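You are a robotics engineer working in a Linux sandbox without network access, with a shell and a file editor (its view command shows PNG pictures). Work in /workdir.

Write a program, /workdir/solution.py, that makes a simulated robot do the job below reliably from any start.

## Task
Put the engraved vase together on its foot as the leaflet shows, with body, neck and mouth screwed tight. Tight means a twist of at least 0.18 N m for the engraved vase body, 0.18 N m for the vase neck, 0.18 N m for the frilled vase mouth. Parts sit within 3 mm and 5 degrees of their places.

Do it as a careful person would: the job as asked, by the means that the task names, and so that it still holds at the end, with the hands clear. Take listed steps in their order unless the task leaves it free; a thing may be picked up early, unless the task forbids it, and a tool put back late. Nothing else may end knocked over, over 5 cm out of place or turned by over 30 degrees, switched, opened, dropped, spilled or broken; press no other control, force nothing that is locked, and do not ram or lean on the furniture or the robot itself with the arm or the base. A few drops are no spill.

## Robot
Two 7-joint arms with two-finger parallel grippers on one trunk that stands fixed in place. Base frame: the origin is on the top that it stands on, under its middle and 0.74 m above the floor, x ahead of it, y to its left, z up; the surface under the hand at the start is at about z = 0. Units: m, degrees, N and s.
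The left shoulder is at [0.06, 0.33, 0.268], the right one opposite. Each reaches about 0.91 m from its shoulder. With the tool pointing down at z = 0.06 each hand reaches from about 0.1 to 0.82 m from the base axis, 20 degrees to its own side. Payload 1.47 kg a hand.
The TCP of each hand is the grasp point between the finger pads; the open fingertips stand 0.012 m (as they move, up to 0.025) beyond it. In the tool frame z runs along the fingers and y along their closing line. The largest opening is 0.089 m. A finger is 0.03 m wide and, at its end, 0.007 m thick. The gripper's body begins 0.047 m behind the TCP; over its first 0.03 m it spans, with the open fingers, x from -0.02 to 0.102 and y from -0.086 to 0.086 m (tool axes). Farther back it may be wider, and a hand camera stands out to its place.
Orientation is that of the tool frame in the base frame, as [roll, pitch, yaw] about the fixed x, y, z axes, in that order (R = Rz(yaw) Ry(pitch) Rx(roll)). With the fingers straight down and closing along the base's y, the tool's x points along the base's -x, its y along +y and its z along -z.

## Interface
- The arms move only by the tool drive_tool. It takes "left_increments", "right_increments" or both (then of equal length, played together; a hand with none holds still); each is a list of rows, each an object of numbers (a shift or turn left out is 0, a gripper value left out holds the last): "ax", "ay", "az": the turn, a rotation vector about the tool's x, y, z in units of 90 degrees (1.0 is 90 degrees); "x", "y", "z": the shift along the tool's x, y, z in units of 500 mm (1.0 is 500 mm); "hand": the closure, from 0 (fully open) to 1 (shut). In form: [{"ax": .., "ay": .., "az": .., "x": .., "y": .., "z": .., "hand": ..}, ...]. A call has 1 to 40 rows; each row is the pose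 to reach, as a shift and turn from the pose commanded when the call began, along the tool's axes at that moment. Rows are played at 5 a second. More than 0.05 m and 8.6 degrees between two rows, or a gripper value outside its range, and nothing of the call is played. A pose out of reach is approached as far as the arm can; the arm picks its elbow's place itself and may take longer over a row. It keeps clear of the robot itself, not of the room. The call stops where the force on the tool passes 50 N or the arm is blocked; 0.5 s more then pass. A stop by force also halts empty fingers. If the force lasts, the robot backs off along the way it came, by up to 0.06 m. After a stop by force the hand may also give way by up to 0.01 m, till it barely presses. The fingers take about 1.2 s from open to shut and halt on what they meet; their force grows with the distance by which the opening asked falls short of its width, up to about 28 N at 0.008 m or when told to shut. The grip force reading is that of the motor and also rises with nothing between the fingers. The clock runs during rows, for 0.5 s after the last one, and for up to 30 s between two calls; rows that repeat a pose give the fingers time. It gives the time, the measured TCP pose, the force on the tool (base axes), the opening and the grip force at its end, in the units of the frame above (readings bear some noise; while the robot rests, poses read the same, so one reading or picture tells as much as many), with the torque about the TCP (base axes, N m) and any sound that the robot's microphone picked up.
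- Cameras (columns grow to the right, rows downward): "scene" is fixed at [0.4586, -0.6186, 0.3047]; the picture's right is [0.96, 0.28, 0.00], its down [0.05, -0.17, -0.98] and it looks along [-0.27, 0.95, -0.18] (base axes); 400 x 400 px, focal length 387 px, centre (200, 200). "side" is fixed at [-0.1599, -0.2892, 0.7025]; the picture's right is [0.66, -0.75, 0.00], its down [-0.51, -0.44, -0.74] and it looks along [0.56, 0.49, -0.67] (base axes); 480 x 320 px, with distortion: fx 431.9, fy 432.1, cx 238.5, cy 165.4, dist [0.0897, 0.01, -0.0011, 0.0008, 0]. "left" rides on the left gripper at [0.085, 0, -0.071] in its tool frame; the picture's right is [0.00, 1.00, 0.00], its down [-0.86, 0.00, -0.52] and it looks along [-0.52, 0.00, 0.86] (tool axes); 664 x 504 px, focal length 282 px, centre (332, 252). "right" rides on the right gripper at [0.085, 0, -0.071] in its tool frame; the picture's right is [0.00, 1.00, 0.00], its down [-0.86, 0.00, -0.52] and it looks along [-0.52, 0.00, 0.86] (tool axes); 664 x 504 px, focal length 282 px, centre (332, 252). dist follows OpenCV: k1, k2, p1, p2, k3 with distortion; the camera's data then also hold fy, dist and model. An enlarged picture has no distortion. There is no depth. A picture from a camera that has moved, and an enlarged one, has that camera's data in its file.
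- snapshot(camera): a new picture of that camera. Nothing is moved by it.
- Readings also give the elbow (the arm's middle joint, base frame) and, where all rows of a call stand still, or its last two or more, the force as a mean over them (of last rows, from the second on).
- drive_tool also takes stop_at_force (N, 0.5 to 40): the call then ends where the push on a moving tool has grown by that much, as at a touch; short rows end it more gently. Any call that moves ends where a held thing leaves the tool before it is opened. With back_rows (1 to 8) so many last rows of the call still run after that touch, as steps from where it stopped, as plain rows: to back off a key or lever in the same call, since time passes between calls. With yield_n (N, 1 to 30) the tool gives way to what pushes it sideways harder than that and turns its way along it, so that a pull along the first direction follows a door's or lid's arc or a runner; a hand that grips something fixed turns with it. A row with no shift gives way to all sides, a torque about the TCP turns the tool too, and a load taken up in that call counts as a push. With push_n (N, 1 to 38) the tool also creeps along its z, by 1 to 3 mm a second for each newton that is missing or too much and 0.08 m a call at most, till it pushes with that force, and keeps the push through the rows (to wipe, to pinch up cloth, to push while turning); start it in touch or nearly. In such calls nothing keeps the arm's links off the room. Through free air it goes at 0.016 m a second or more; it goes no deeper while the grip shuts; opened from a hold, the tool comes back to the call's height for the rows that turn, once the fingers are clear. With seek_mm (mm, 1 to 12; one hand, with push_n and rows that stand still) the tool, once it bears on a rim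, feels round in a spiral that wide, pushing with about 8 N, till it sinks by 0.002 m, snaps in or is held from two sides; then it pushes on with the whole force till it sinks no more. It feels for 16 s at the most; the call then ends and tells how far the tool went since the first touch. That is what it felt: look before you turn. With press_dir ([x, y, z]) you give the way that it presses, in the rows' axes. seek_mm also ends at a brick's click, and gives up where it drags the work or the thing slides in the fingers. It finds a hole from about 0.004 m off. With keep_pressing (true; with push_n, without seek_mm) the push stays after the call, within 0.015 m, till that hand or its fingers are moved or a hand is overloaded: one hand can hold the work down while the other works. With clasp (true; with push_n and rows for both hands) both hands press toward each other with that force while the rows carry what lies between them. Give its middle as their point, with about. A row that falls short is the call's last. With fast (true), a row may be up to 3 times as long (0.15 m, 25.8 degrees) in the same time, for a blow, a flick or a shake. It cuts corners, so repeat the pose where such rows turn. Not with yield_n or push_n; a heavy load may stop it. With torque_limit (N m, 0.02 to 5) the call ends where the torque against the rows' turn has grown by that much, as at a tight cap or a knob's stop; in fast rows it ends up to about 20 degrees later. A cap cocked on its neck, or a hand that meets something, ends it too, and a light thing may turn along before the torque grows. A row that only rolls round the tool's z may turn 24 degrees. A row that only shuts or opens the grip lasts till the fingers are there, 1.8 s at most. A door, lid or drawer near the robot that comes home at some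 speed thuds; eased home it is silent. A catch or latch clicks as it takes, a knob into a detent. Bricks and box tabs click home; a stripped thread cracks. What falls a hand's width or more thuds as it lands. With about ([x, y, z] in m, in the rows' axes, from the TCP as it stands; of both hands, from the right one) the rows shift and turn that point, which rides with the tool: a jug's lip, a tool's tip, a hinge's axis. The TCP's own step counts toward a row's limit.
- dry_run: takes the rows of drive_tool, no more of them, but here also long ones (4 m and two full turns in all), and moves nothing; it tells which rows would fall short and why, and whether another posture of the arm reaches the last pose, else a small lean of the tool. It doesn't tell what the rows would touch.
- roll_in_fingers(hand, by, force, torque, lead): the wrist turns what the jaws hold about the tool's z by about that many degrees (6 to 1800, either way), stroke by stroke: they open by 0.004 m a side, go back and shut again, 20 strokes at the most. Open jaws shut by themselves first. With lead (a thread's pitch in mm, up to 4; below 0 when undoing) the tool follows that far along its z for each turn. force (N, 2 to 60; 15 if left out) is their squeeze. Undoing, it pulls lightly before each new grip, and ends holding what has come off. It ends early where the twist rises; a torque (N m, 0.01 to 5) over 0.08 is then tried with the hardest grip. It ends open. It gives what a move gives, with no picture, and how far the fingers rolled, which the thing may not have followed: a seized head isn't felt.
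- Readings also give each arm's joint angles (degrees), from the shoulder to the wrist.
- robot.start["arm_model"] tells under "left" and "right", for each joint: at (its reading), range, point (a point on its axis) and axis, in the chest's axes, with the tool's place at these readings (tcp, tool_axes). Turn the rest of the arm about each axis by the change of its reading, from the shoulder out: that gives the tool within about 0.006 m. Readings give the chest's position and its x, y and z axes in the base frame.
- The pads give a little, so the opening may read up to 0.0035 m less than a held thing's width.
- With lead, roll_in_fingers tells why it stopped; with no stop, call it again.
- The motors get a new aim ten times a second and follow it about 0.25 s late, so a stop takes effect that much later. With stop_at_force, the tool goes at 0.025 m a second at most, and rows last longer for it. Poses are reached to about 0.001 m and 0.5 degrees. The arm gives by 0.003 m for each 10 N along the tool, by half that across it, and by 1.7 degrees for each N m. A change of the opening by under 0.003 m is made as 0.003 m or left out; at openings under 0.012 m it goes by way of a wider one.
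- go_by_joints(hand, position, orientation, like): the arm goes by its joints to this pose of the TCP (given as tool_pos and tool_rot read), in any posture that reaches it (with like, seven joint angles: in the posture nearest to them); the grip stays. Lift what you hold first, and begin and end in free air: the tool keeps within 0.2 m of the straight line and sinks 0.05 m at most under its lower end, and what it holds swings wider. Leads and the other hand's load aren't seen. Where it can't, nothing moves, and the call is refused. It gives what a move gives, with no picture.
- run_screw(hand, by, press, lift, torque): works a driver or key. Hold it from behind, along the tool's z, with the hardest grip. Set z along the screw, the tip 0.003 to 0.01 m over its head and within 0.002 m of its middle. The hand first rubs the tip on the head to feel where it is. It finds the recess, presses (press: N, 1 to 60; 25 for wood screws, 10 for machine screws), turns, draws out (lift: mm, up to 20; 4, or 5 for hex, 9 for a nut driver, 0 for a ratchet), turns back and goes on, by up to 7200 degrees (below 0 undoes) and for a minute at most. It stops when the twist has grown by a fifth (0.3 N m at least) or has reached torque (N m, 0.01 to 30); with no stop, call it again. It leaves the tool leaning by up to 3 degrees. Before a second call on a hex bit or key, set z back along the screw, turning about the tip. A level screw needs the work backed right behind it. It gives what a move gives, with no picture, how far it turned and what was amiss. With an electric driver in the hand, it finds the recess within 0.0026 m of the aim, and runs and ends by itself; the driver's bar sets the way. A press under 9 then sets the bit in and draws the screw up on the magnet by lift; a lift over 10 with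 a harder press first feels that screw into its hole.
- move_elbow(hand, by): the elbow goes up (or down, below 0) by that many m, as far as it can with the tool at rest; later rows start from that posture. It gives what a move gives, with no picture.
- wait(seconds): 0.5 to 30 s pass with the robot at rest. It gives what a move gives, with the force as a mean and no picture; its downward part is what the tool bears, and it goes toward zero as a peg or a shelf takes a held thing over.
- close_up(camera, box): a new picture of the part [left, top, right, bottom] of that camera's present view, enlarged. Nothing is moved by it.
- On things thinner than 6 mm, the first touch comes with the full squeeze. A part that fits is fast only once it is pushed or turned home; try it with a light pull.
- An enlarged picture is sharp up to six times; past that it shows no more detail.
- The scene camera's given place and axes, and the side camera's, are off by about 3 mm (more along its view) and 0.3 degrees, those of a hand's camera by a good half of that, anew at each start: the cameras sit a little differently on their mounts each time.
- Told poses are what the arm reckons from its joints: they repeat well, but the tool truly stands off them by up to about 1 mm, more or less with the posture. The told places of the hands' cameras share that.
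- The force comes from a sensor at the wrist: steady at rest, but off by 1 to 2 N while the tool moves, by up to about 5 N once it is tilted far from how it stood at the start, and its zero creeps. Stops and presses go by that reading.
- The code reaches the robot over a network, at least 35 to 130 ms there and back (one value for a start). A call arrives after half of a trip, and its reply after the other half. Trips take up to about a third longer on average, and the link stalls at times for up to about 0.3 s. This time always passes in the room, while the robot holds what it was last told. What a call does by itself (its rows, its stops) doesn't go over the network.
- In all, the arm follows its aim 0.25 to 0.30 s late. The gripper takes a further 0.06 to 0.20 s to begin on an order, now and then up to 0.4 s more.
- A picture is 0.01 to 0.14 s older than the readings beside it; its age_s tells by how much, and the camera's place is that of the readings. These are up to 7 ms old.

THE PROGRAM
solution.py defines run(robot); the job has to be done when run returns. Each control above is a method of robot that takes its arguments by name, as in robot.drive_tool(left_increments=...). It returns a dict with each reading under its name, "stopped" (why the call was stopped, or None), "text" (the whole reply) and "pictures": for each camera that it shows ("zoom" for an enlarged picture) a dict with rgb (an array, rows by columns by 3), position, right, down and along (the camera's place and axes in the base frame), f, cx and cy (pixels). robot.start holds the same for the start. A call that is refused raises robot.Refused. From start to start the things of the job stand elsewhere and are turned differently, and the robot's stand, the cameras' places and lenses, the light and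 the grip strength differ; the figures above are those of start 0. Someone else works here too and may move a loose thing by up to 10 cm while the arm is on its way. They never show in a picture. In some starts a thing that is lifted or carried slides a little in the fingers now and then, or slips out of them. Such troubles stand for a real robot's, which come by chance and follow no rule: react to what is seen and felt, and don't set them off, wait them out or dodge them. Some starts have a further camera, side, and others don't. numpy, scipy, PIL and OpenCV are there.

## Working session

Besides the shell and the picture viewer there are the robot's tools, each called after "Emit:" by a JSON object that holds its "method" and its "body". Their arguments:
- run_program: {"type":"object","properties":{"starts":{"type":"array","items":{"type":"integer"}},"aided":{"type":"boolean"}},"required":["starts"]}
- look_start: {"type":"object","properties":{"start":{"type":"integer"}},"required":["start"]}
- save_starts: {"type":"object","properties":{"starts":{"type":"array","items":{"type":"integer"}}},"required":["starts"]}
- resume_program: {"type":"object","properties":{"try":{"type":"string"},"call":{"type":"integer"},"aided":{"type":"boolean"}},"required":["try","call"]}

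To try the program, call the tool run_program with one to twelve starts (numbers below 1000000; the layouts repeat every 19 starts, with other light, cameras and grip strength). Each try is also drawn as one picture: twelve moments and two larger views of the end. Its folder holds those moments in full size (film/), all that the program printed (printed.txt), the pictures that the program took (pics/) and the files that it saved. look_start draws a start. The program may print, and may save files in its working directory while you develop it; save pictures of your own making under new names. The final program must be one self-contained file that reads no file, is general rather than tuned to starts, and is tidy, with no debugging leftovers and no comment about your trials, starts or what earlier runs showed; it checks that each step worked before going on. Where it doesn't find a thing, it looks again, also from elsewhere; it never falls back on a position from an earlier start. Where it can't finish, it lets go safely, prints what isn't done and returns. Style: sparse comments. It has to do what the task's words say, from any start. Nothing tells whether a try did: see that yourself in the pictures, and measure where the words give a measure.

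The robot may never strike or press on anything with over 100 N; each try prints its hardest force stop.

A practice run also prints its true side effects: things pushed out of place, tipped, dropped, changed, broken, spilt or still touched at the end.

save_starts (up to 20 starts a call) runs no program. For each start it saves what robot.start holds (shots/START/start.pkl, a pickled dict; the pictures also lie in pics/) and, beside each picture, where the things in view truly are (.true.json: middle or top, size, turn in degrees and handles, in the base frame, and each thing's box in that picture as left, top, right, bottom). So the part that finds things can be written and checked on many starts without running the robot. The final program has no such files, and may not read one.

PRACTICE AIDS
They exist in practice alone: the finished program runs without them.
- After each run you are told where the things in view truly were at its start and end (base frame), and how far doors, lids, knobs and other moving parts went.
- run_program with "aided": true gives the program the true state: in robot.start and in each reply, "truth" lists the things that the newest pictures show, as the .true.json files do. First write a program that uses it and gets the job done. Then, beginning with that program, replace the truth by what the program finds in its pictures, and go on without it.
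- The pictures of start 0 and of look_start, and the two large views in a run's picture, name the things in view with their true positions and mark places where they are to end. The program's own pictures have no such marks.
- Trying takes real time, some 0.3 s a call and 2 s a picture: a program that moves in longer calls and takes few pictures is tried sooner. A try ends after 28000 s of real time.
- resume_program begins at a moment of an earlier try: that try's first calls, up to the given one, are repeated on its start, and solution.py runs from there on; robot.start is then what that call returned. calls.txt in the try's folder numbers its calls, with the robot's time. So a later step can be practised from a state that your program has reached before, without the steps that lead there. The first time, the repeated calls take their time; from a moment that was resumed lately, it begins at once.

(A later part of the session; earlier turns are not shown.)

```bash
cd /workdir && ls && wc -l src/* && md5sum solution.py
```

```text
base.py
build.sh
dev
fk.sh
fk2.sh
grid.py
kin.py
lg.sh
lib.py
mont.py
pics
runs
shape.py
shots
solution.py
src
src_020
src_021
src_034
src_040
src_042
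src_054
src_ctx2
start0
tr.py
tw.py
v
   79 src/a_geom.py
  182 src/b_parts.py
  119 src/c_kin.py
  358 src/d_arm.py
  212 src/e_view.py
   62 src/f_eye.py
  191 src/g_find.py
  415 src/h_hand.py
  420 src/i_build.py
 2038 total
f8caf14bac6da268bebf27066ffcdb55  solution.py
```

```bash
cd /workdir && cat src/b_parts.py && cat src/h_hand.py
```

```text
# ---------------------------------------------------------------- parts

class Pose:
    """The middle of a part's underside and the direction of its axis."""

    def __init__(self, p, axis=UP):
        self.p, self.axis = np.array(p, float), unit(axis)

    def at(self, height):
        return self.p + height * self.axis

    def into(self, p, R):
        return Pose(R.T @ (self.p - p), R.T @ self.axis)

    def out_of(self, p, R):
        return Pose(p + R @ self.p, R @ self.axis)


class Part:
    """A turned part, given by its section: (radius, height) in mm, outwards from the underside."""

    CELL, BELOW = 0.00025, 200

    def __init__(self, name, section):
        self.name = name
        self.section = np.array(section, float) / 1000
        self.radius, self.height = self.section.max(0)
        run = unit(np.roll(self.section, -1, 0) - self.section)
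        self.normals = np.c_[run[:, 1], -run[:, 0]]
        before = np.roll(run, 1, 0)
        self.bends = np.degrees(np.arctan2(before[:, 0] * run[:, 1] - before[:, 1] * run[:, 0], (before * run).sum(1)))
        solid = np.zeros((int(self.height / self.CELL) + 2 * self.BELOW, 320), np.uint8)
        cv2.fillPoly(solid, [np.round(16 * (self.section / self.CELL + [0, self.BELOW])).astype(np.int32)], 1, shift=4)
        self.field = (ndimage.distance_transform_edt(solid == 0) - ndimage.distance_transform_edt(solid)) * self.CELL

    def distance(self, points, pose):
        d = points - pose.p
        z = d @ pose.axis
        row, col = z / self.CELL + self.BELOW, np.sqrt(np.maximum((d * d).sum(-1) - z * z, 0)) / self.CELL
        i, j = np.clip(row, 0, len(self.field) - 1), np.minimum(col, self.field.shape[1] - 1)
        near, beyond = self.field[np.round(i).astype(int), np.round(j).astype(int)], np.hypot(row - i, col - j)
        return near + 0.9 * beyond * self.CELL

    def balls(self, pose):
        """Balls (x, y, z, radius) that about cover the part."""
        balls = []
        for z in np.linspace(0.004, self.height - 0.004, 1 + int(np.ceil((self.height - 0.008) / 0.025))):
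            r = max(0.004, self.radius_at(z) - 0.004)
            rim = frame(pose.axis) @ np.array([heading(a) for a in range(0, 360, 45)]).T
            balls += [(*point, 0.005) for point in pose.at(z) + r * rim.T]
        return np.array(balls)

    def radius_at(self, z):
        row = self.field[int(round(np.clip(z, 0.0005, self.height - 0.0005) / self.CELL)) + self.BELOW]
        return np.nonzero(row < 0)[0].max() * self.CELL

    def rims(self, pose):
        """Points on the circles of the section's corners."""
        spokes = np.array([heading(a) for a in range(0, 360, 30)]) @ frame(pose.axis).T
        return np.concatenate([pose.at(z) + r * spokes for r, z in self.section])

    def aloft(self, pose):
        return self.rims(pose)[:, 2].min() > 0.005

    def rest_tilt(self, pose):
        return min(RESTS[self], key=lambda tilt: abs(tilt - angle(pose.axis, UP)))

    def rest_height(self, tilt):
        return float((self.section @ [np.sin(np.radians(tilt)), -np.cos(np.radians(tilt))]).max())

    def at_rest(self, spot, tilt=0.0, yaw=0.0):
        """The pose on the table with the middle over a spot."""
        axis = np.cos(np.radians(tilt)) * UP + np.sin(np.radians(tilt)) * heading(yaw)
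        return Pose(np.r_[(spot - axis * self.height / 2)[:2], self.rest_height(tilt)], axis)

    def hides(self, pose, points, eye):
        """Which points lie behind this part as seen from eye."""
        rays = unit(eye - points)
        reach = np.hypot(self.radius, self.height / 2)
        middle = ((pose.at(self.height / 2) - points) * rays).sum(1)
        steps = middle[:, None] + np.arange(-reach, reach, 0.001)
        inside = self.distance(points[:, None] + steps[..., None] * rays[:, None], pose) < -1.1 * self.CELL
        return (inside & (steps > 0.001)).any(1)

    def edges(self, pose, eye, spacing):
        """Points and tangents of the creases and the outline that face eye, and which are outline."""
        R = frame(pose.axis, eye - pose.p + 1e-9)
        far, _, high = R.T @ (eye - pose.p)
        points, tangents, outline = [], [], []
        for i, (r, z) in enumerate(self.section):
            normal, last = self.normals[i], self.normals[i - 1]
            if r > 0.001:
                count = max(12, int(2 * np.pi * r / spacing))
                a = (np.arange(count) + 0.5) * 2 * np.pi / count
                front, behind = (n[0] * (far * np.cos(a) - r) + n[1] * (high - z) > 0 for n in (normal, last))
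                rim = (front != behind) & (self.bends[i] > 0)
                keep = rim | (front & behind & (abs(self.bends[i]) > 35))
                a = a[keep]
                points.append(np.c_[r * np.cos(a), r * np.sin(a), np.full(len(a), z)])
                tangents.append(np.c_[-np.sin(a), np.cos(a), 0 * a])
                outline.append(rim[keep])
            step = self.section[(i + 1) % len(self.section)] - (r, z)
            graze = (normal[0] * r + normal[1] * (z - high)) / (normal[0] * far + 1e-12)
            count = int(round(length(step) / spacing))
            if normal[0] > 0.05 and abs(graze) < 1 and count:
                along = (r, z) + ((np.arange(count) + 0.5) / count)[:, None] * step
                for side in (-1, 1):
                    out = np.array([[graze, side * np.sqrt(1 - graze ** 2), 0], UP])
                    points.append(along @ out)
                    tangents.append(np.tile(unit(step) @ out, (count, 1)))
                    outline.append(np.ones(count, bool))
        return pose.p + np.concatenate(points) @ R.T, np.concatenate(tangents) @ R.T, np.concatenate(outline)


class Stack(Part):
    """The vase as far as it is built."""

    def __init__(self, parts):
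        self.name, self.parts = "vase", parts
        self.section = np.concatenate([part.section + (0, SEAT[part]) for part in parts])
        self.radius, self.height = self.section.max(0)
        self.field = np.full((int(self.height / self.CELL) + 2 * self.BELOW + 1, 320), 0.05)
        for part in parts:
            rows = self.field[int(SEAT[part] / self.CELL):][:len(part.field)]
            np.minimum(rows, part.field, out=rows)

    def edges(self, pose, eye, spacing):
        each = [part.edges(Pose(pose.at(SEAT[part]), pose.axis), eye, spacing) for part in self.parts]
        return tuple(np.concatenate(arrays) for arrays in zip(*each))


SECTIONS = {
    "vase foot": [
        (0, 0), (27.5, 0), (28.7, 0.7), (29.1, 2.2), (28.7, 3.7), (27.1, 4.5), (26.35, 8.1), (24.55, 12.2),
        (21.35, 16.1), (7.95, 16.1), (7.95, 36), (6.5, 38), (0, 38)],
    "wide bead ring": [
        (9.55, 0), (20.85, 0), (22.5, 2.4), (23, 5.5), (22.5, 8.6), (20.85, 11), (9.55, 11), (8.55, 10), (8.55, 1)],
    "engraved vase body": [
        (9.35, 0), (17.9, 0), (18.1, 13), (20.5, 38), (23.3, 70), (28.65, 116.6), (25.8, 116.6), (20, 60),
        (3.95, 60), (3.95, 154), (2.5, 156), (0, 156), (0, 12), (8.35, 12), (8.35, 1.1)],
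    "vase shoulder": [
        (5.6, 0), (23.6, 0), (25.6, 2.8), (25.6, 5.5), (28.9, 5.5), (29.1, 9.1), (28.5, 13.65), (26.25, 18.6),
        (23.6, 22.15), (20.9, 24.8), (4.55, 24.8), (4.55, 1.1)],
    "reeded bead ring": [
        (5.55, 0), (18.1, 0), (19.5, 0.85), (19.9, 1.65), (19.9, 7.85), (19.5, 8.65), (18.1, 9.5), (5.55, 9.5),
        (4.55, 8.5), (4.55, 1)],
    "vase neck": [
        (5.35, 0), (17.45, 0), (15.9, 4.2), (14.3, 9.15), (13.15, 16.2), (12.75, 27), (3.97, 27), (3.97, 47),
        (2.5, 49), (0, 49), (0, 10), (4.3, 10), (4.3, 1.05)],
    "small bead ring": [
        (5.55, 0), (14.35, 0), (16.05, 2.6), (16.5, 5.5), (16.05, 8.4), (14.35, 11), (5.55, 11), (4.55, 10), (4.55, 1)],
    "frilled vase mouth": [
        (5.35, 0), (12.55, 0), (12.15, 9.6), (13.5, 19.9), (15.8, 26.7), (18.85, 31.75), (23.35, 36.1), (28.8, 39),
        (28.7, 40), (22.6, 37.4), (18.2, 32.9), (14.7, 27.7), (12.3, 18.9), (0, 18.9), (0, 12), (4.3, 12), (4.3, 1.05)],
}
PARTS = [Part(name, section) for name, section in SECTIONS.items()]
FOOT, WIDE, BODY, SHOULDER, REEDED, NECK, SMALL, MOUTH = PARTS

# Height of each part's underside in the finished vase, and of the stud's tip that it goes onto.
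SEAT = dict(zip(PARTS, np.cumsum([0, 16.1, 11, 111.4, 24.8, 9.5, 27, 11]) / 1000))
BEFORE = dict(zip(PARTS[1:], PARTS))
CARRIER = {WIDE: FOOT, BODY: FOOT, SHOULDER: BODY, REEDED: BODY, NECK: BODY, SMALL: NECK, MOUTH: NECK}
TIP = {part: SEAT[carrier] + carrier.height for part, carrier in CARRIER.items()}
BUILT = {part: Stack(PARTS[:i + 1]) if i else FOOT for i, part in enumerate(PARTS)}
# Whether a part shows brass or copper from above, by its tilt.
BRASS = {(FOOT, 0): True, (WIDE, 0): True, (SHOULDER, 0): False, (SHOULDER, 180): True, (REEDED, 0): True,
         (SMALL, 0): True, (MOUTH, 0): False}
PITCH = {BODY: 0.0015, NECK: 0.00125, MOUTH: 0.00125}
THREAD = 1080  # degrees from a thread's first touch to the seat
# Taken from above: the fingertips' height over the part's underside, and its width there.
TOP_GRIP = {FOOT: (0.020, 0.0159), WIDE: (0.002, 0.046), BODY: (0.097, 0.0574), SHOULDER: (0.0065, 0.0582),
            REEDED: (0.002, 0.0398), NECK: (0.014, 0.0267), SMALL: (0.0022, 0.033), MOUTH: (0.026, 0.0584)}
BOTTOM_GRIP = {SHOULDER: (0.016, 0.0582), MOUTH: (0.011, 0.0251)}
# The tilts at which a part can rest on the table.
RESTS = {**dict.fromkeys([*PARTS, *BUILT.values()], (0,)),
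         BODY: (0, 84.7), SHOULDER: (0, 180), NECK: (0, 99.9), MOUTH: (0, 66.9, 180)}
# Taken at a slant: the heights at which the pads may bear, and how deep between them that spot may lie.
HOLDS = {FOOT: ((0.026,), 0.006), WIDE: ((0.0055,), 0.004), BODY: ((0.045,), 0.014), SHOULDER: ((0.0095,), 0.007),
         REEDED: ((0.005, 0.007), 0.004), NECK: ((0.015, 0.017, 0.019, 0.021), 0.008), SMALL: ((0.0055,), 0.004),
         MOUTH: ((0.039,), 0.012)}


# ---------------------------------------------------------------- taking and putting down

HOVER = 0.07
# The leans to a part's axis at which it is taken, by its tilt of rest.
LEANS = {**{(part, 0): (15, 25, 30) for part in PARTS}, (BODY, 0): (45, 65), (BODY, 84.7): (45, 51, 64, 72),
         (NECK, 99.9): (45, 50, 55, 60), (MOUTH, 66.9): (25, 40, 55)}


class Grip:
    """A way to hold a part: its pose in the tool frame, and its width between the pads."""

    def __init__(self, part, pose, width, cost=0.0):
        self.part, self.pose, self.width, self.cost = part, pose, width, cost
        self.opening = min(FULL, max(width + 0.022, 2 * part.radius + 0.012))

    @classmethod
    def from_above(cls, part, cost=0.0):
        height, width = TOP_GRIP[part]
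        return cls(part, Pose((0, 0, height + fingertip(width)), -UP), width, cost)

    @classmethod
    def from_below(cls, part):
        height, width = BOTTOM_GRIP[part]
        return cls(part, Pose((0, 0, fingertip(width) - height), UP), width)

    @classmethod
    def slanted(cls, part, pose, lean, side, to_stand=True):
        """The surest hold, at a lean to the part's axis, that keeps the fingers off the table."""
        axis = np.array([side * np.sin(np.radians(lean)), 0, -np.cos(np.radians(lean))])
        heights, deepest = HOLDS[part]
        best = None
        for height in heights:
            width = 2 * part.radius_at(height)
            stands = [(height, np.radians(-lean))] * to_stand
            if pose.axis[2] < 0.9:
                stands.append((pose.at(height)[2], np.radians(angle(pose.axis, UP) - lean)))
            for aside in np.linspace(-0.01, 0.01, 11):
                depth = min(deepest, *((z - 0.002 - 0.015 * abs(np.sin(t)) + aside * np.sin(t)) / np.cos(t)
                                       for z, t in stands))
                merit = min(depth, 0.015 - abs(aside)) - 0.01 * abs(aside)
                grip = cls(part, Pose((side * aside, 0, fingertip(width) - depth) - height * axis, axis), width)
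                palm = np.array([ball for ball in hand_balls(width) if ball[2] < -0.035])
                palm_gap = (part.distance(palm[:, :3], grip.pose) - palm[:, 3]).min()
                if palm_gap > 0.005 and (best is None or merit > best[0]):
                    best = merit, grip
        if best is None or best[0] < 0.001:
            return None
        blocks_view = part is BODY and side > 0
        best[1].cost = 0.01 * lean + 150 * max(0, min(deepest, 0.006) - best[0]) + 0.4 * blocks_view
        return best[1]

    def tool(self, pose, roll):
        """The tool's pose for the part's, rolled about the part's axis."""
        R = frame(pose.axis, UP if abs(pose.axis[2]) < 0.9 else heading(0)) @ turn(UP, roll)
        R = R @ frame(self.pose.axis, -UP if abs(self.pose.axis[2]) < 0.99 else heading(0)).T
        return pose.p - R @ self.pose.p, R


def takes(arm, pose, grips):
    """The ways to take a resting part with the grips: (cost, (grip, roll), posture), best first."""
    ways = []
    for grip in grips:
        rolls = range(-180, 180, 20) if abs(pose.axis[2]) > 0.9 else [0]
        targets = [(*grip.tool(pose, roll), grip.cost) for roll in rolls]
        ways += [(cost, (grip, rolls[i]), q)
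                 for cost, i, q in arm.plan(targets, HOVER, hand_balls(grip.opening), [grip.part])]
    return sorted(ways, key=lambda way: way[0])


def by_cost(ways_of):
    """The arms with their ways, the one with the cheapest way first."""
    return sorted(ways_of.items(), key=lambda item: item[1][0][0] if item[1] else np.inf)


def overhead(arm, spot, low, high, width=FULL, skip=(), least=0.003):
    """The ways to point down over a spot, free to roll and to sink from high to low."""
    out = bearing(spot - arm.base)
    targets = [(spot * [1, 1, 0] + low * UP, downward(out + aside), 0) for aside in (0, -60, 60)]
    return arm.plan(targets, high - low, rolled_balls(width), skip, least)


def calibrate(arm):
    """Measures how the hand's camera sits, by rolling the wrist over a standing part."""
    room = arm.cell.room
    for part in (REEDED, WIDE, SMALL, room.vase, SHOULDER):
        if arm.eye.calibrated:
            return
        pose = room.poses.get(part)
        ways = pose and overhead(arm, pose.p, part.height + 0.05, part.height + 0.15)
        if not ways:
            continue
        arm.jaws(FULL)
        arm.take_up(ways)
        pose = look_at(arm, part)
        rounds = []
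        for height, rolls in ((0.15, (-110, 0, 110)), (0.05, (110, 0, -110))):
            arm.line(pose.at(part.height + height))
            rounds.append([])
            for roll in rolls:
                arm.wind(roll)
                rounds[-1].append(arm.eye.at(part, pose, 0.012))
        arm.line(pose.at(part.height + 0.12))
        arm.eye.calibrate(rounds, part, pose)
    if not arm.eye.calibrated:
        raise Trouble(f"the {arm.name} camera's seat could not be measured")


def look_at(arm, part):
    """The pose of a loose part, from a close picture."""
    room = arm.cell.room
    pose = room.poses[part]
    tilt, view = part.rest_tilt(pose), arm.eye.at(part, pose, 0.012)
    screens = [(other, at) for other, at in room.poses.items() if other is not part and length(at.p - pose.p) < 0.25]
    if part.aloft(pose):
        pose, score = fit([view], part, pose, near(pose, 0.001, 2), 0.002, screens)
    else:
        pose, score = settle(view, part, tilt, pose, 0.012, screens)
        pose = part.at_rest(pose.at(part.height / 2), tilt, bearing(pose.axis))
    if score < 0.3:
        raise (VaseGone if part is room.vase else Trouble)(f"the {part.name} is not where it was")
    return pose


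def look_in_hand(arm):
    """Measures how the held part sits in the fingers: about as it did, or slid and swung."""
    part = arm.held
    view = arm.eye.at(part, arm.in_hand.out_of(arm.p, arm.R), 0.012)
    guess = arm.in_hand.out_of(*view.tool)
    z = view.tool[1][:, 2]
    steady = near(guess, 0.003, 0.3)
    pose, score = fit([view], part, guess, lambda new: np.r_[steady(new), (new.p - guess.p) @ z / 0.0002], 0.003)
    starts = [guess, Sweep(view, guess.p, 1800, 0.01).slide(part, guess)[0]]
    if score < 0.8:
        starts += [Pose(guess.p - drop * UP, guess.axis) for drop in np.arange(-0.002, 0.0121, 0.002)]
    if score < 0.4:
        pads = view.tool[0] + 0.01 * z
        swings = [turn(view.tool[1][:, 1], degrees) for degrees in (-6, 6, -12, 12, -20, 20)]
        starts += [Pose(pads + swing @ (guess.p - pads), swing @ guess.axis) for swing in swings]
    slid = max((fit([view], part, start, near(start, 0.004, 5), 0.003) for start in starts),
               key=lambda result: result[1])
    if slid[1] > 1.1 * score:
        pose, score = fit([view], part, slid[0], near(slid[0], 0.004, 5), 0.0015)
    if score < 0.25:
        raise Trouble(f"the {part.name} does not sit in the fingers as it should")
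    arm.in_hand = pose.into(*view.tool)


def push(arm, goal, force, step=0.001):
    """Goes straight to goal, unless something holds against that with about this force. Tells whether it did."""
    for _ in range(6):
        before = arm.p
        if not arm.line(goal, step=step, stop_at_force=force)["stopped"]:
            return False
        if length(arm.p - before) < 0.0015:
            break
    return True


def reach_in(arm, p, R, part):
    """Feels its way to a pose by a loose part; a pose that it does not get to is not tried again."""
    push(arm, p, 5, 0.004)
    if length(arm.p - p) > 0.003:
        arm.held_up.append((p, R))
        raise Trouble(f"the fingers were held up on their way to the {part.name}")


def pick(arm, part, ways):
    """Takes a part up by one of the ways. Tells whether the arm could get there."""
    room = arm.cell.room
    arm.jaws(ways[0][1][0].opening)
    try:
        grip, roll = arm.take_up(ways)
    except NoWay:
        return False
    for _ in range(3):
        before, room.poses[part] = room.poses[part], look_at(arm, part)
        p, R = grip.tool(room.poses[part], roll)
        if length(room.poses[part].p - before.p) < 0.002:
            break
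        arm.line(p - HOVER * R[:, 2], R)
    arm.way_out = grip.opening, HOVER
    arm.line(p - 0.05 * R[:, 2], R, width=grip.opening)
    reach_in(arm, p, R, part)
    if not -0.006 < arm.jaws(grip.width - 0.012) - grip.width < 0.008:
        raise Trouble(f"the fingers missed the {part.name}")
    arm.held, arm.in_hand, arm.held_width = part, room.poses.pop(part).into(arm.p, arm.R), arm.width
    arm.line(arm.p + 0.02 * UP)
    arm.line(arm.p - 0.04 * arm.R[:, 2])
    look_in_hand(arm)
    arm.way_out = None
    return True


def tool_for(arm, pose):
    """The nearest tool pose that brings the held part to a pose."""
    R = align(arm.R @ arm.in_hand.axis, pose.axis) @ arm.R
    return pose.p - R @ arm.in_hand.p, R


def spot_costs(cell, part, spots, arms):
    """How awkward the spots are for a part and for each group of arms, and the gap that it has there."""
    room = cell.room
    gap = np.min([room.distance(spots + height * UP, [part]) for height in (0.004, 0.02, 0.1)], 0) - part.radius
    cost = 30 * np.maximum(0, 0.08 - gap)
    if part is not room.vase and room.vase in room.poses:
        cost += 15 * np.maximum(0, 0.18 - np.linalg.norm(spots - room.poses[room.vase].p, axis=1))
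    for arm in cell.arms.values():
        cost += 15 * np.maximum(0, 0.24 - np.linalg.norm(spots - arm.base, axis=1))
    for group in arms:
        reaches = np.array([np.linalg.norm(spots - arm.base, axis=1) for arm in group])
        cost += 15 * np.maximum(0, abs(reaches - 0.44) - 0.1).min(0)
    return cost, gap


def free_spots(cell, part, start, arms):
    """Clear places on the table, handy for the arms and not far from start: (place, cost), best first."""
    grid = np.array([(x, y, 0.0) for x, y in product(*(np.arange(*span, 0.015) for span in OPEN.T))])
    cost, gap = spot_costs(cell, part, grid, arms)
    cost += np.linalg.norm(grid - start * [1, 1, 0], axis=1) + 100 * (gap < 0.02)
    spots = []
    for i in np.argsort(cost):
        if cost[i] < 100 and len(spots) < 8 and all(length(grid[i] - spot) > 0.06 for spot, _ in spots):
            spots.append((grid[i], cost[i]))
    return spots


def landings(arm, grip, rests):
    """The ways to bring a part, held with a grip, to one of the rests (pose, roll, cost)."""
    targets = [(*grip.tool(pose, roll), cost) for pose, roll, cost in rests]
    tool = np.vstack([hand_balls(grip.opening), grip.part.balls(grip.pose)])
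    return [(cost, rests[i][0], q) for cost, i, q in arm.plan(targets, HOVER, tool, [grip.part])]


def standing(spots):
    return [(Pose(spot), roll, cost) for spot, cost in spots for roll in range(0, 360, 30)]


def put_down(arm, rests):
    part = arm.held
    grip = Grip(part, arm.in_hand, arm.held_width)
    pose = arm.take_up(landings(arm, grip, rests))
    look_in_hand(arm)
    p, R = tool_for(arm, pose)
    arm.way_out = grip.opening, HOVER + 0.01
    arm.line(p + 0.03 * UP, R)
    push(arm, p + 0.005 * UP, 4, 0.003)
    push(arm, p - 0.004 * UP, 3, 0.0006)
    if arm.p[2] > p[2] + 0.003:
        look_in_hand(arm)
        if part.aloft(arm.in_hand.out_of(arm.p, arm.R)):
            raise Trouble(f"something is in the way where the {part.name} is to stand")
    arm.cell.room.poses[part], arm.held = pose, None
    arm.back_out()


def slanted_grips(part, pose):
    leans = LEANS.get((part, part.rest_tilt(pose)), ())
    return [grip for lean in leans for side in (1, -1) if (grip := Grip.slanted(part, pose, lean, side))]


def handy_rests(cell, part, tilt, spots):
    """Poses on the spots from which a lying part is easily stood up: (pose, cost)."""
    rests = [(part.at_rest(spot, tilt, yaw), cost) for spot, cost in spots for yaw in range(0, 360, 30)]
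    costs = {}
    for grip in slanted_grips(part, rests[0][0])[:2]:
        targets = [(*grip.tool(pose, 0), cost) for pose, cost in rests]
        for arm in cell.arms.values():
            for cost, i, _ in arm.plan(targets, HOVER, hand_balls(grip.opening), [part], 0.01):
                costs[i] = min(cost, costs.get(i, cost))
    return [(rests[i][0], costs[i]) for i in sorted(costs, key=costs.get)[:30]]


def carry(cell, part, grips, rests):
    """Moves a part to one of the rests, which depend on the grip's roll. Tells whether a hand could."""
    pose = cell.room.poses[part]
    options = [(ways, arm) for grip in grips for arm in cell.arms.values() if (ways := takes(arm, pose, [grip]))]
    for ways, arm in sorted(options, key=lambda option: option[0][0][0]):
        grip, roll = ways[0][1]
        if landings(arm, grip, rests(roll)) and pick(arm, part, ways):
            put_down(arm, rests(roll))
            return True
    return False


def hand_over(giver):
    """Passes a part that is held from below to the other hand, which takes it from above."""
    part, taker, stand_off = giver.held, giver.other, 0.18
    held, grip = Grip(part, giver.in_hand, giver.held_width), Grip.from_above(part)

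    def crosswise(pose, roll, beside):
        targets = [(*grip.tool(pose, roll + quarter), 0) for quarter in (90, -90)]
        ways = taker.plan(targets, stand_off, hand_balls(grip.opening), least=-0.02, beside=beside)
        return [(cost, targets[i][:2], q) for cost, i, q in ways]

    meetings = [(Pose((x, 0, 0.25), taker.base - giver.base - dip * UP), roll)
                for x in (0.28, 0.36) for dip in (0, 0.3) for roll in range(0, 360, 45)]
    ways = giver.plan([(*held.tool(*meeting), 0) for meeting in meetings])
    roll = meetings[giver.take_up([way for way in ways[:20] if crosswise(*meetings[way[1]], way[2])])][1]
    look_in_hand(giver)
    pose = giver.in_hand.out_of(giver.p, giver.R)
    taker.jaws(grip.opening)
    p, R = taker.take_up(crosswise(pose, roll, giver.q), alone=False)
    taker.way_out = grip.opening, stand_off
    taker.line(p - 0.06 * R[:, 2], R)
    push(taker, p, 4, 0.004)
    if length(taker.p - p) > 0.003 or not -0.006 < taker.jaws(grip.width - 0.012) - grip.width < 0.008:
        raise Trouble(f"the {part.name} could not be handed over")
    taker.held, taker.in_hand, taker.held_width = part, pose.into(taker.p, taker.R), taker.width
    giver.held, giver.way_out = None, (held.opening, HOVER)
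    giver.back_out()
    taker.back_out()
    look_in_hand(taker)


def strokes(cell, part):
    """The ways to push a part to more open table with shut fingers: (start, orientation, shift, cost)."""
    room, hand, steps = cell.room, hand_balls(0.0), np.arange(0, 0.125, 0.01)
    pose = room.poses[part]
    middle, balls = pose.at(part.height / 2) * [1, 1, 0], part.balls(pose)[:, :3]
    leans = [np.eye(3)] + [turn(heading(yaw), lean) for lean in (18, 36, 52) for yaw in range(0, 360, 45)]
    found = []
    for yaw in range(0, 360, 20):
        shifts = steps[:, None] * heading(yaw)
        gaps = room.distance(balls + shifts[:, None], [part]).min(1)
        free = gaps > min(gaps[0] - 0.001, 0.015)
        spots = middle + shifts
        outside = np.linalg.norm(spots[:, :2] - np.clip(spots[:, :2], *OPEN), axis=1)
        cost = spot_costs(cell, part, spots, [list(cell.arms.values())])[0] + 3 * steps + 10 * outside
        cost[(steps < 0.025) | (outside > outside[0] + 0.002)] = np.inf
        for lean, quarter in product(leans * bool(free[:4].all()), range(4)):
            R = lean @ downward(yaw + 90 * quarter)
            fingers = hand[:, :3] @ R.T
            starts = middle - np.arange(0.01, 0.12, 0.002)[:, None] * heading(yaw)
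            starts[:, 2] = 0.003 - (fingers[:, 2] - hand[:, 3]).min()
            apart = [part.distance(starts[:, None] + fingers - back * R[:, 2], pose) - hand[:, 3]
                     for back in (0, 0.01, 0.025, 0.045)]
            i = np.argmax(np.min(apart, (0, 2)) > 0.004)
            if not 0.004 < apart[0][i, hand[:, 2] > 0].min() < 0.008:
                continue
            clear = (room.distance(starts[i] + shifts[:, None] + fingers, [part]) - hand[:, 3]).min(1) > 0.004
            total = np.where(np.logical_and.accumulate(free & clear), cost, np.inf)
            total += 0.01 * angle(R[:, 2], -UP) + 0.3 * (quarter % 2 == 0)
            if np.isfinite(total.min()):
                found.append((starts[i], R, shifts[total.argmin()], total.min()))
    return found


def pushes(arm, part, options):
    """The ways of an arm to make one of the strokes."""
    hand = hand_balls(0.0)
    ways = arm.plan([(p, R, cost) for p, R, _, cost in options], HOVER, hand, [part])
    if not ways:
        return []
    p, R, stroke = (np.array([options[i][k] for _, i, _ in ways]) for k in range(3))
    stages = [(0.5, 0), (0, 0), (0, 0.25), (0, 0.5), (0, 0.75), (0, 1), (0.5, 1), (1, 1)]
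    trail, ok = arm.track(np.array([q for _, _, q in ways]),
                          [(p - back * HOVER * R[:, :, 2] + on * stroke, R) for back, on in stages])
    gap = np.min([arm.clearance(q, hand, [part], False, arm.other.park) for q in trail.transpose(1, 0, 2)], 0)
    return [way for way, clear in zip(ways, ok & (gap > 0.003)) if clear]


def nudge(cell, part):
    """Pushes a part that no hand can take out of its corner, if a hand gets behind it."""
    options = strokes(cell, part)
    arm, ways = by_cost({arm: pushes(arm, part, options) for arm in cell.arms.values()})[0]
    if ways:
        arm.jaws(0.0)
        p, R, stroke, _ = options[arm.take_up(ways)]
        arm.way_out = 0.0, HOVER
        arm.line(p - 0.06 * R[:, 2], R)
        reach_in(arm, p, R, part)
        push(arm, p + stroke, 5, 0.003)
        arm.line(arm.p - 0.005 * unit(stroke), step=0.002)
        cell.room.poses[part].p += (arm.p - p) * [1, 1, 0]
        arm.back_out()
        arm.retire()
        arm.jaws(FULL)


def shift(cell, part, spots):
    """Stands a part upright on one of the spots; a part that lies awkwardly is only laid down better."""
    pose = cell.room.poses[part]
    tilt = part.rest_tilt(pose)
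    if tilt > 170:
        for arm, ways in by_cost({arm: takes(arm, pose, [Grip.from_below(part)]) for arm in cell.arms.values()}):
            if ways and pick(arm, part, ways):
                hand_over(arm)
                return put_down(arm.other, standing(free_spots(cell, part, arm.other.p, [[arm.other]])))
    if carry(cell, part, slanted_grips(part, pose) + [Grip.from_above(part)] * (tilt == 0), lambda _: standing(spots)):
        return
    if 10 < tilt < 170 and spots:
        rests = handy_rests(cell, part, tilt, spots)
        grips = [Grip.slanted(part, pose, tilt + aslant, side, False) for aslant in (0, -25, 25) for side in (1, -1)]
        if carry(cell, part, [grip for grip in grips if grip], lambda roll: [(at, roll, cost) for at, cost in rests]):
            return
    if not part.aloft(pose):
        nudge(cell, part)
    for arm in cell.arms.values():
        arm.held_up.clear()
    raise Trouble(f"no hand could take the {part.name} as it lay")


def fetch(cell, part, arms):
    """Has one of the arms, each given with a cost, take a part from above. Gives that arm."""
    for _ in range(4):
        pose = cell.room.poses[part]
        if part.rest_tilt(pose) == 0:
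            options = {arm: takes(arm, pose, [Grip.from_above(part, cost)]) for arm, cost in arms.items()}
            for arm, ways in by_cost(options):
                if ways and pick(arm, part, ways):
                    return arm
        shift(cell, part, free_spots(cell, part, pose.at(part.height / 2), [arms]))
    raise Trouble(f"no place was found to take the {part.name} from")
```

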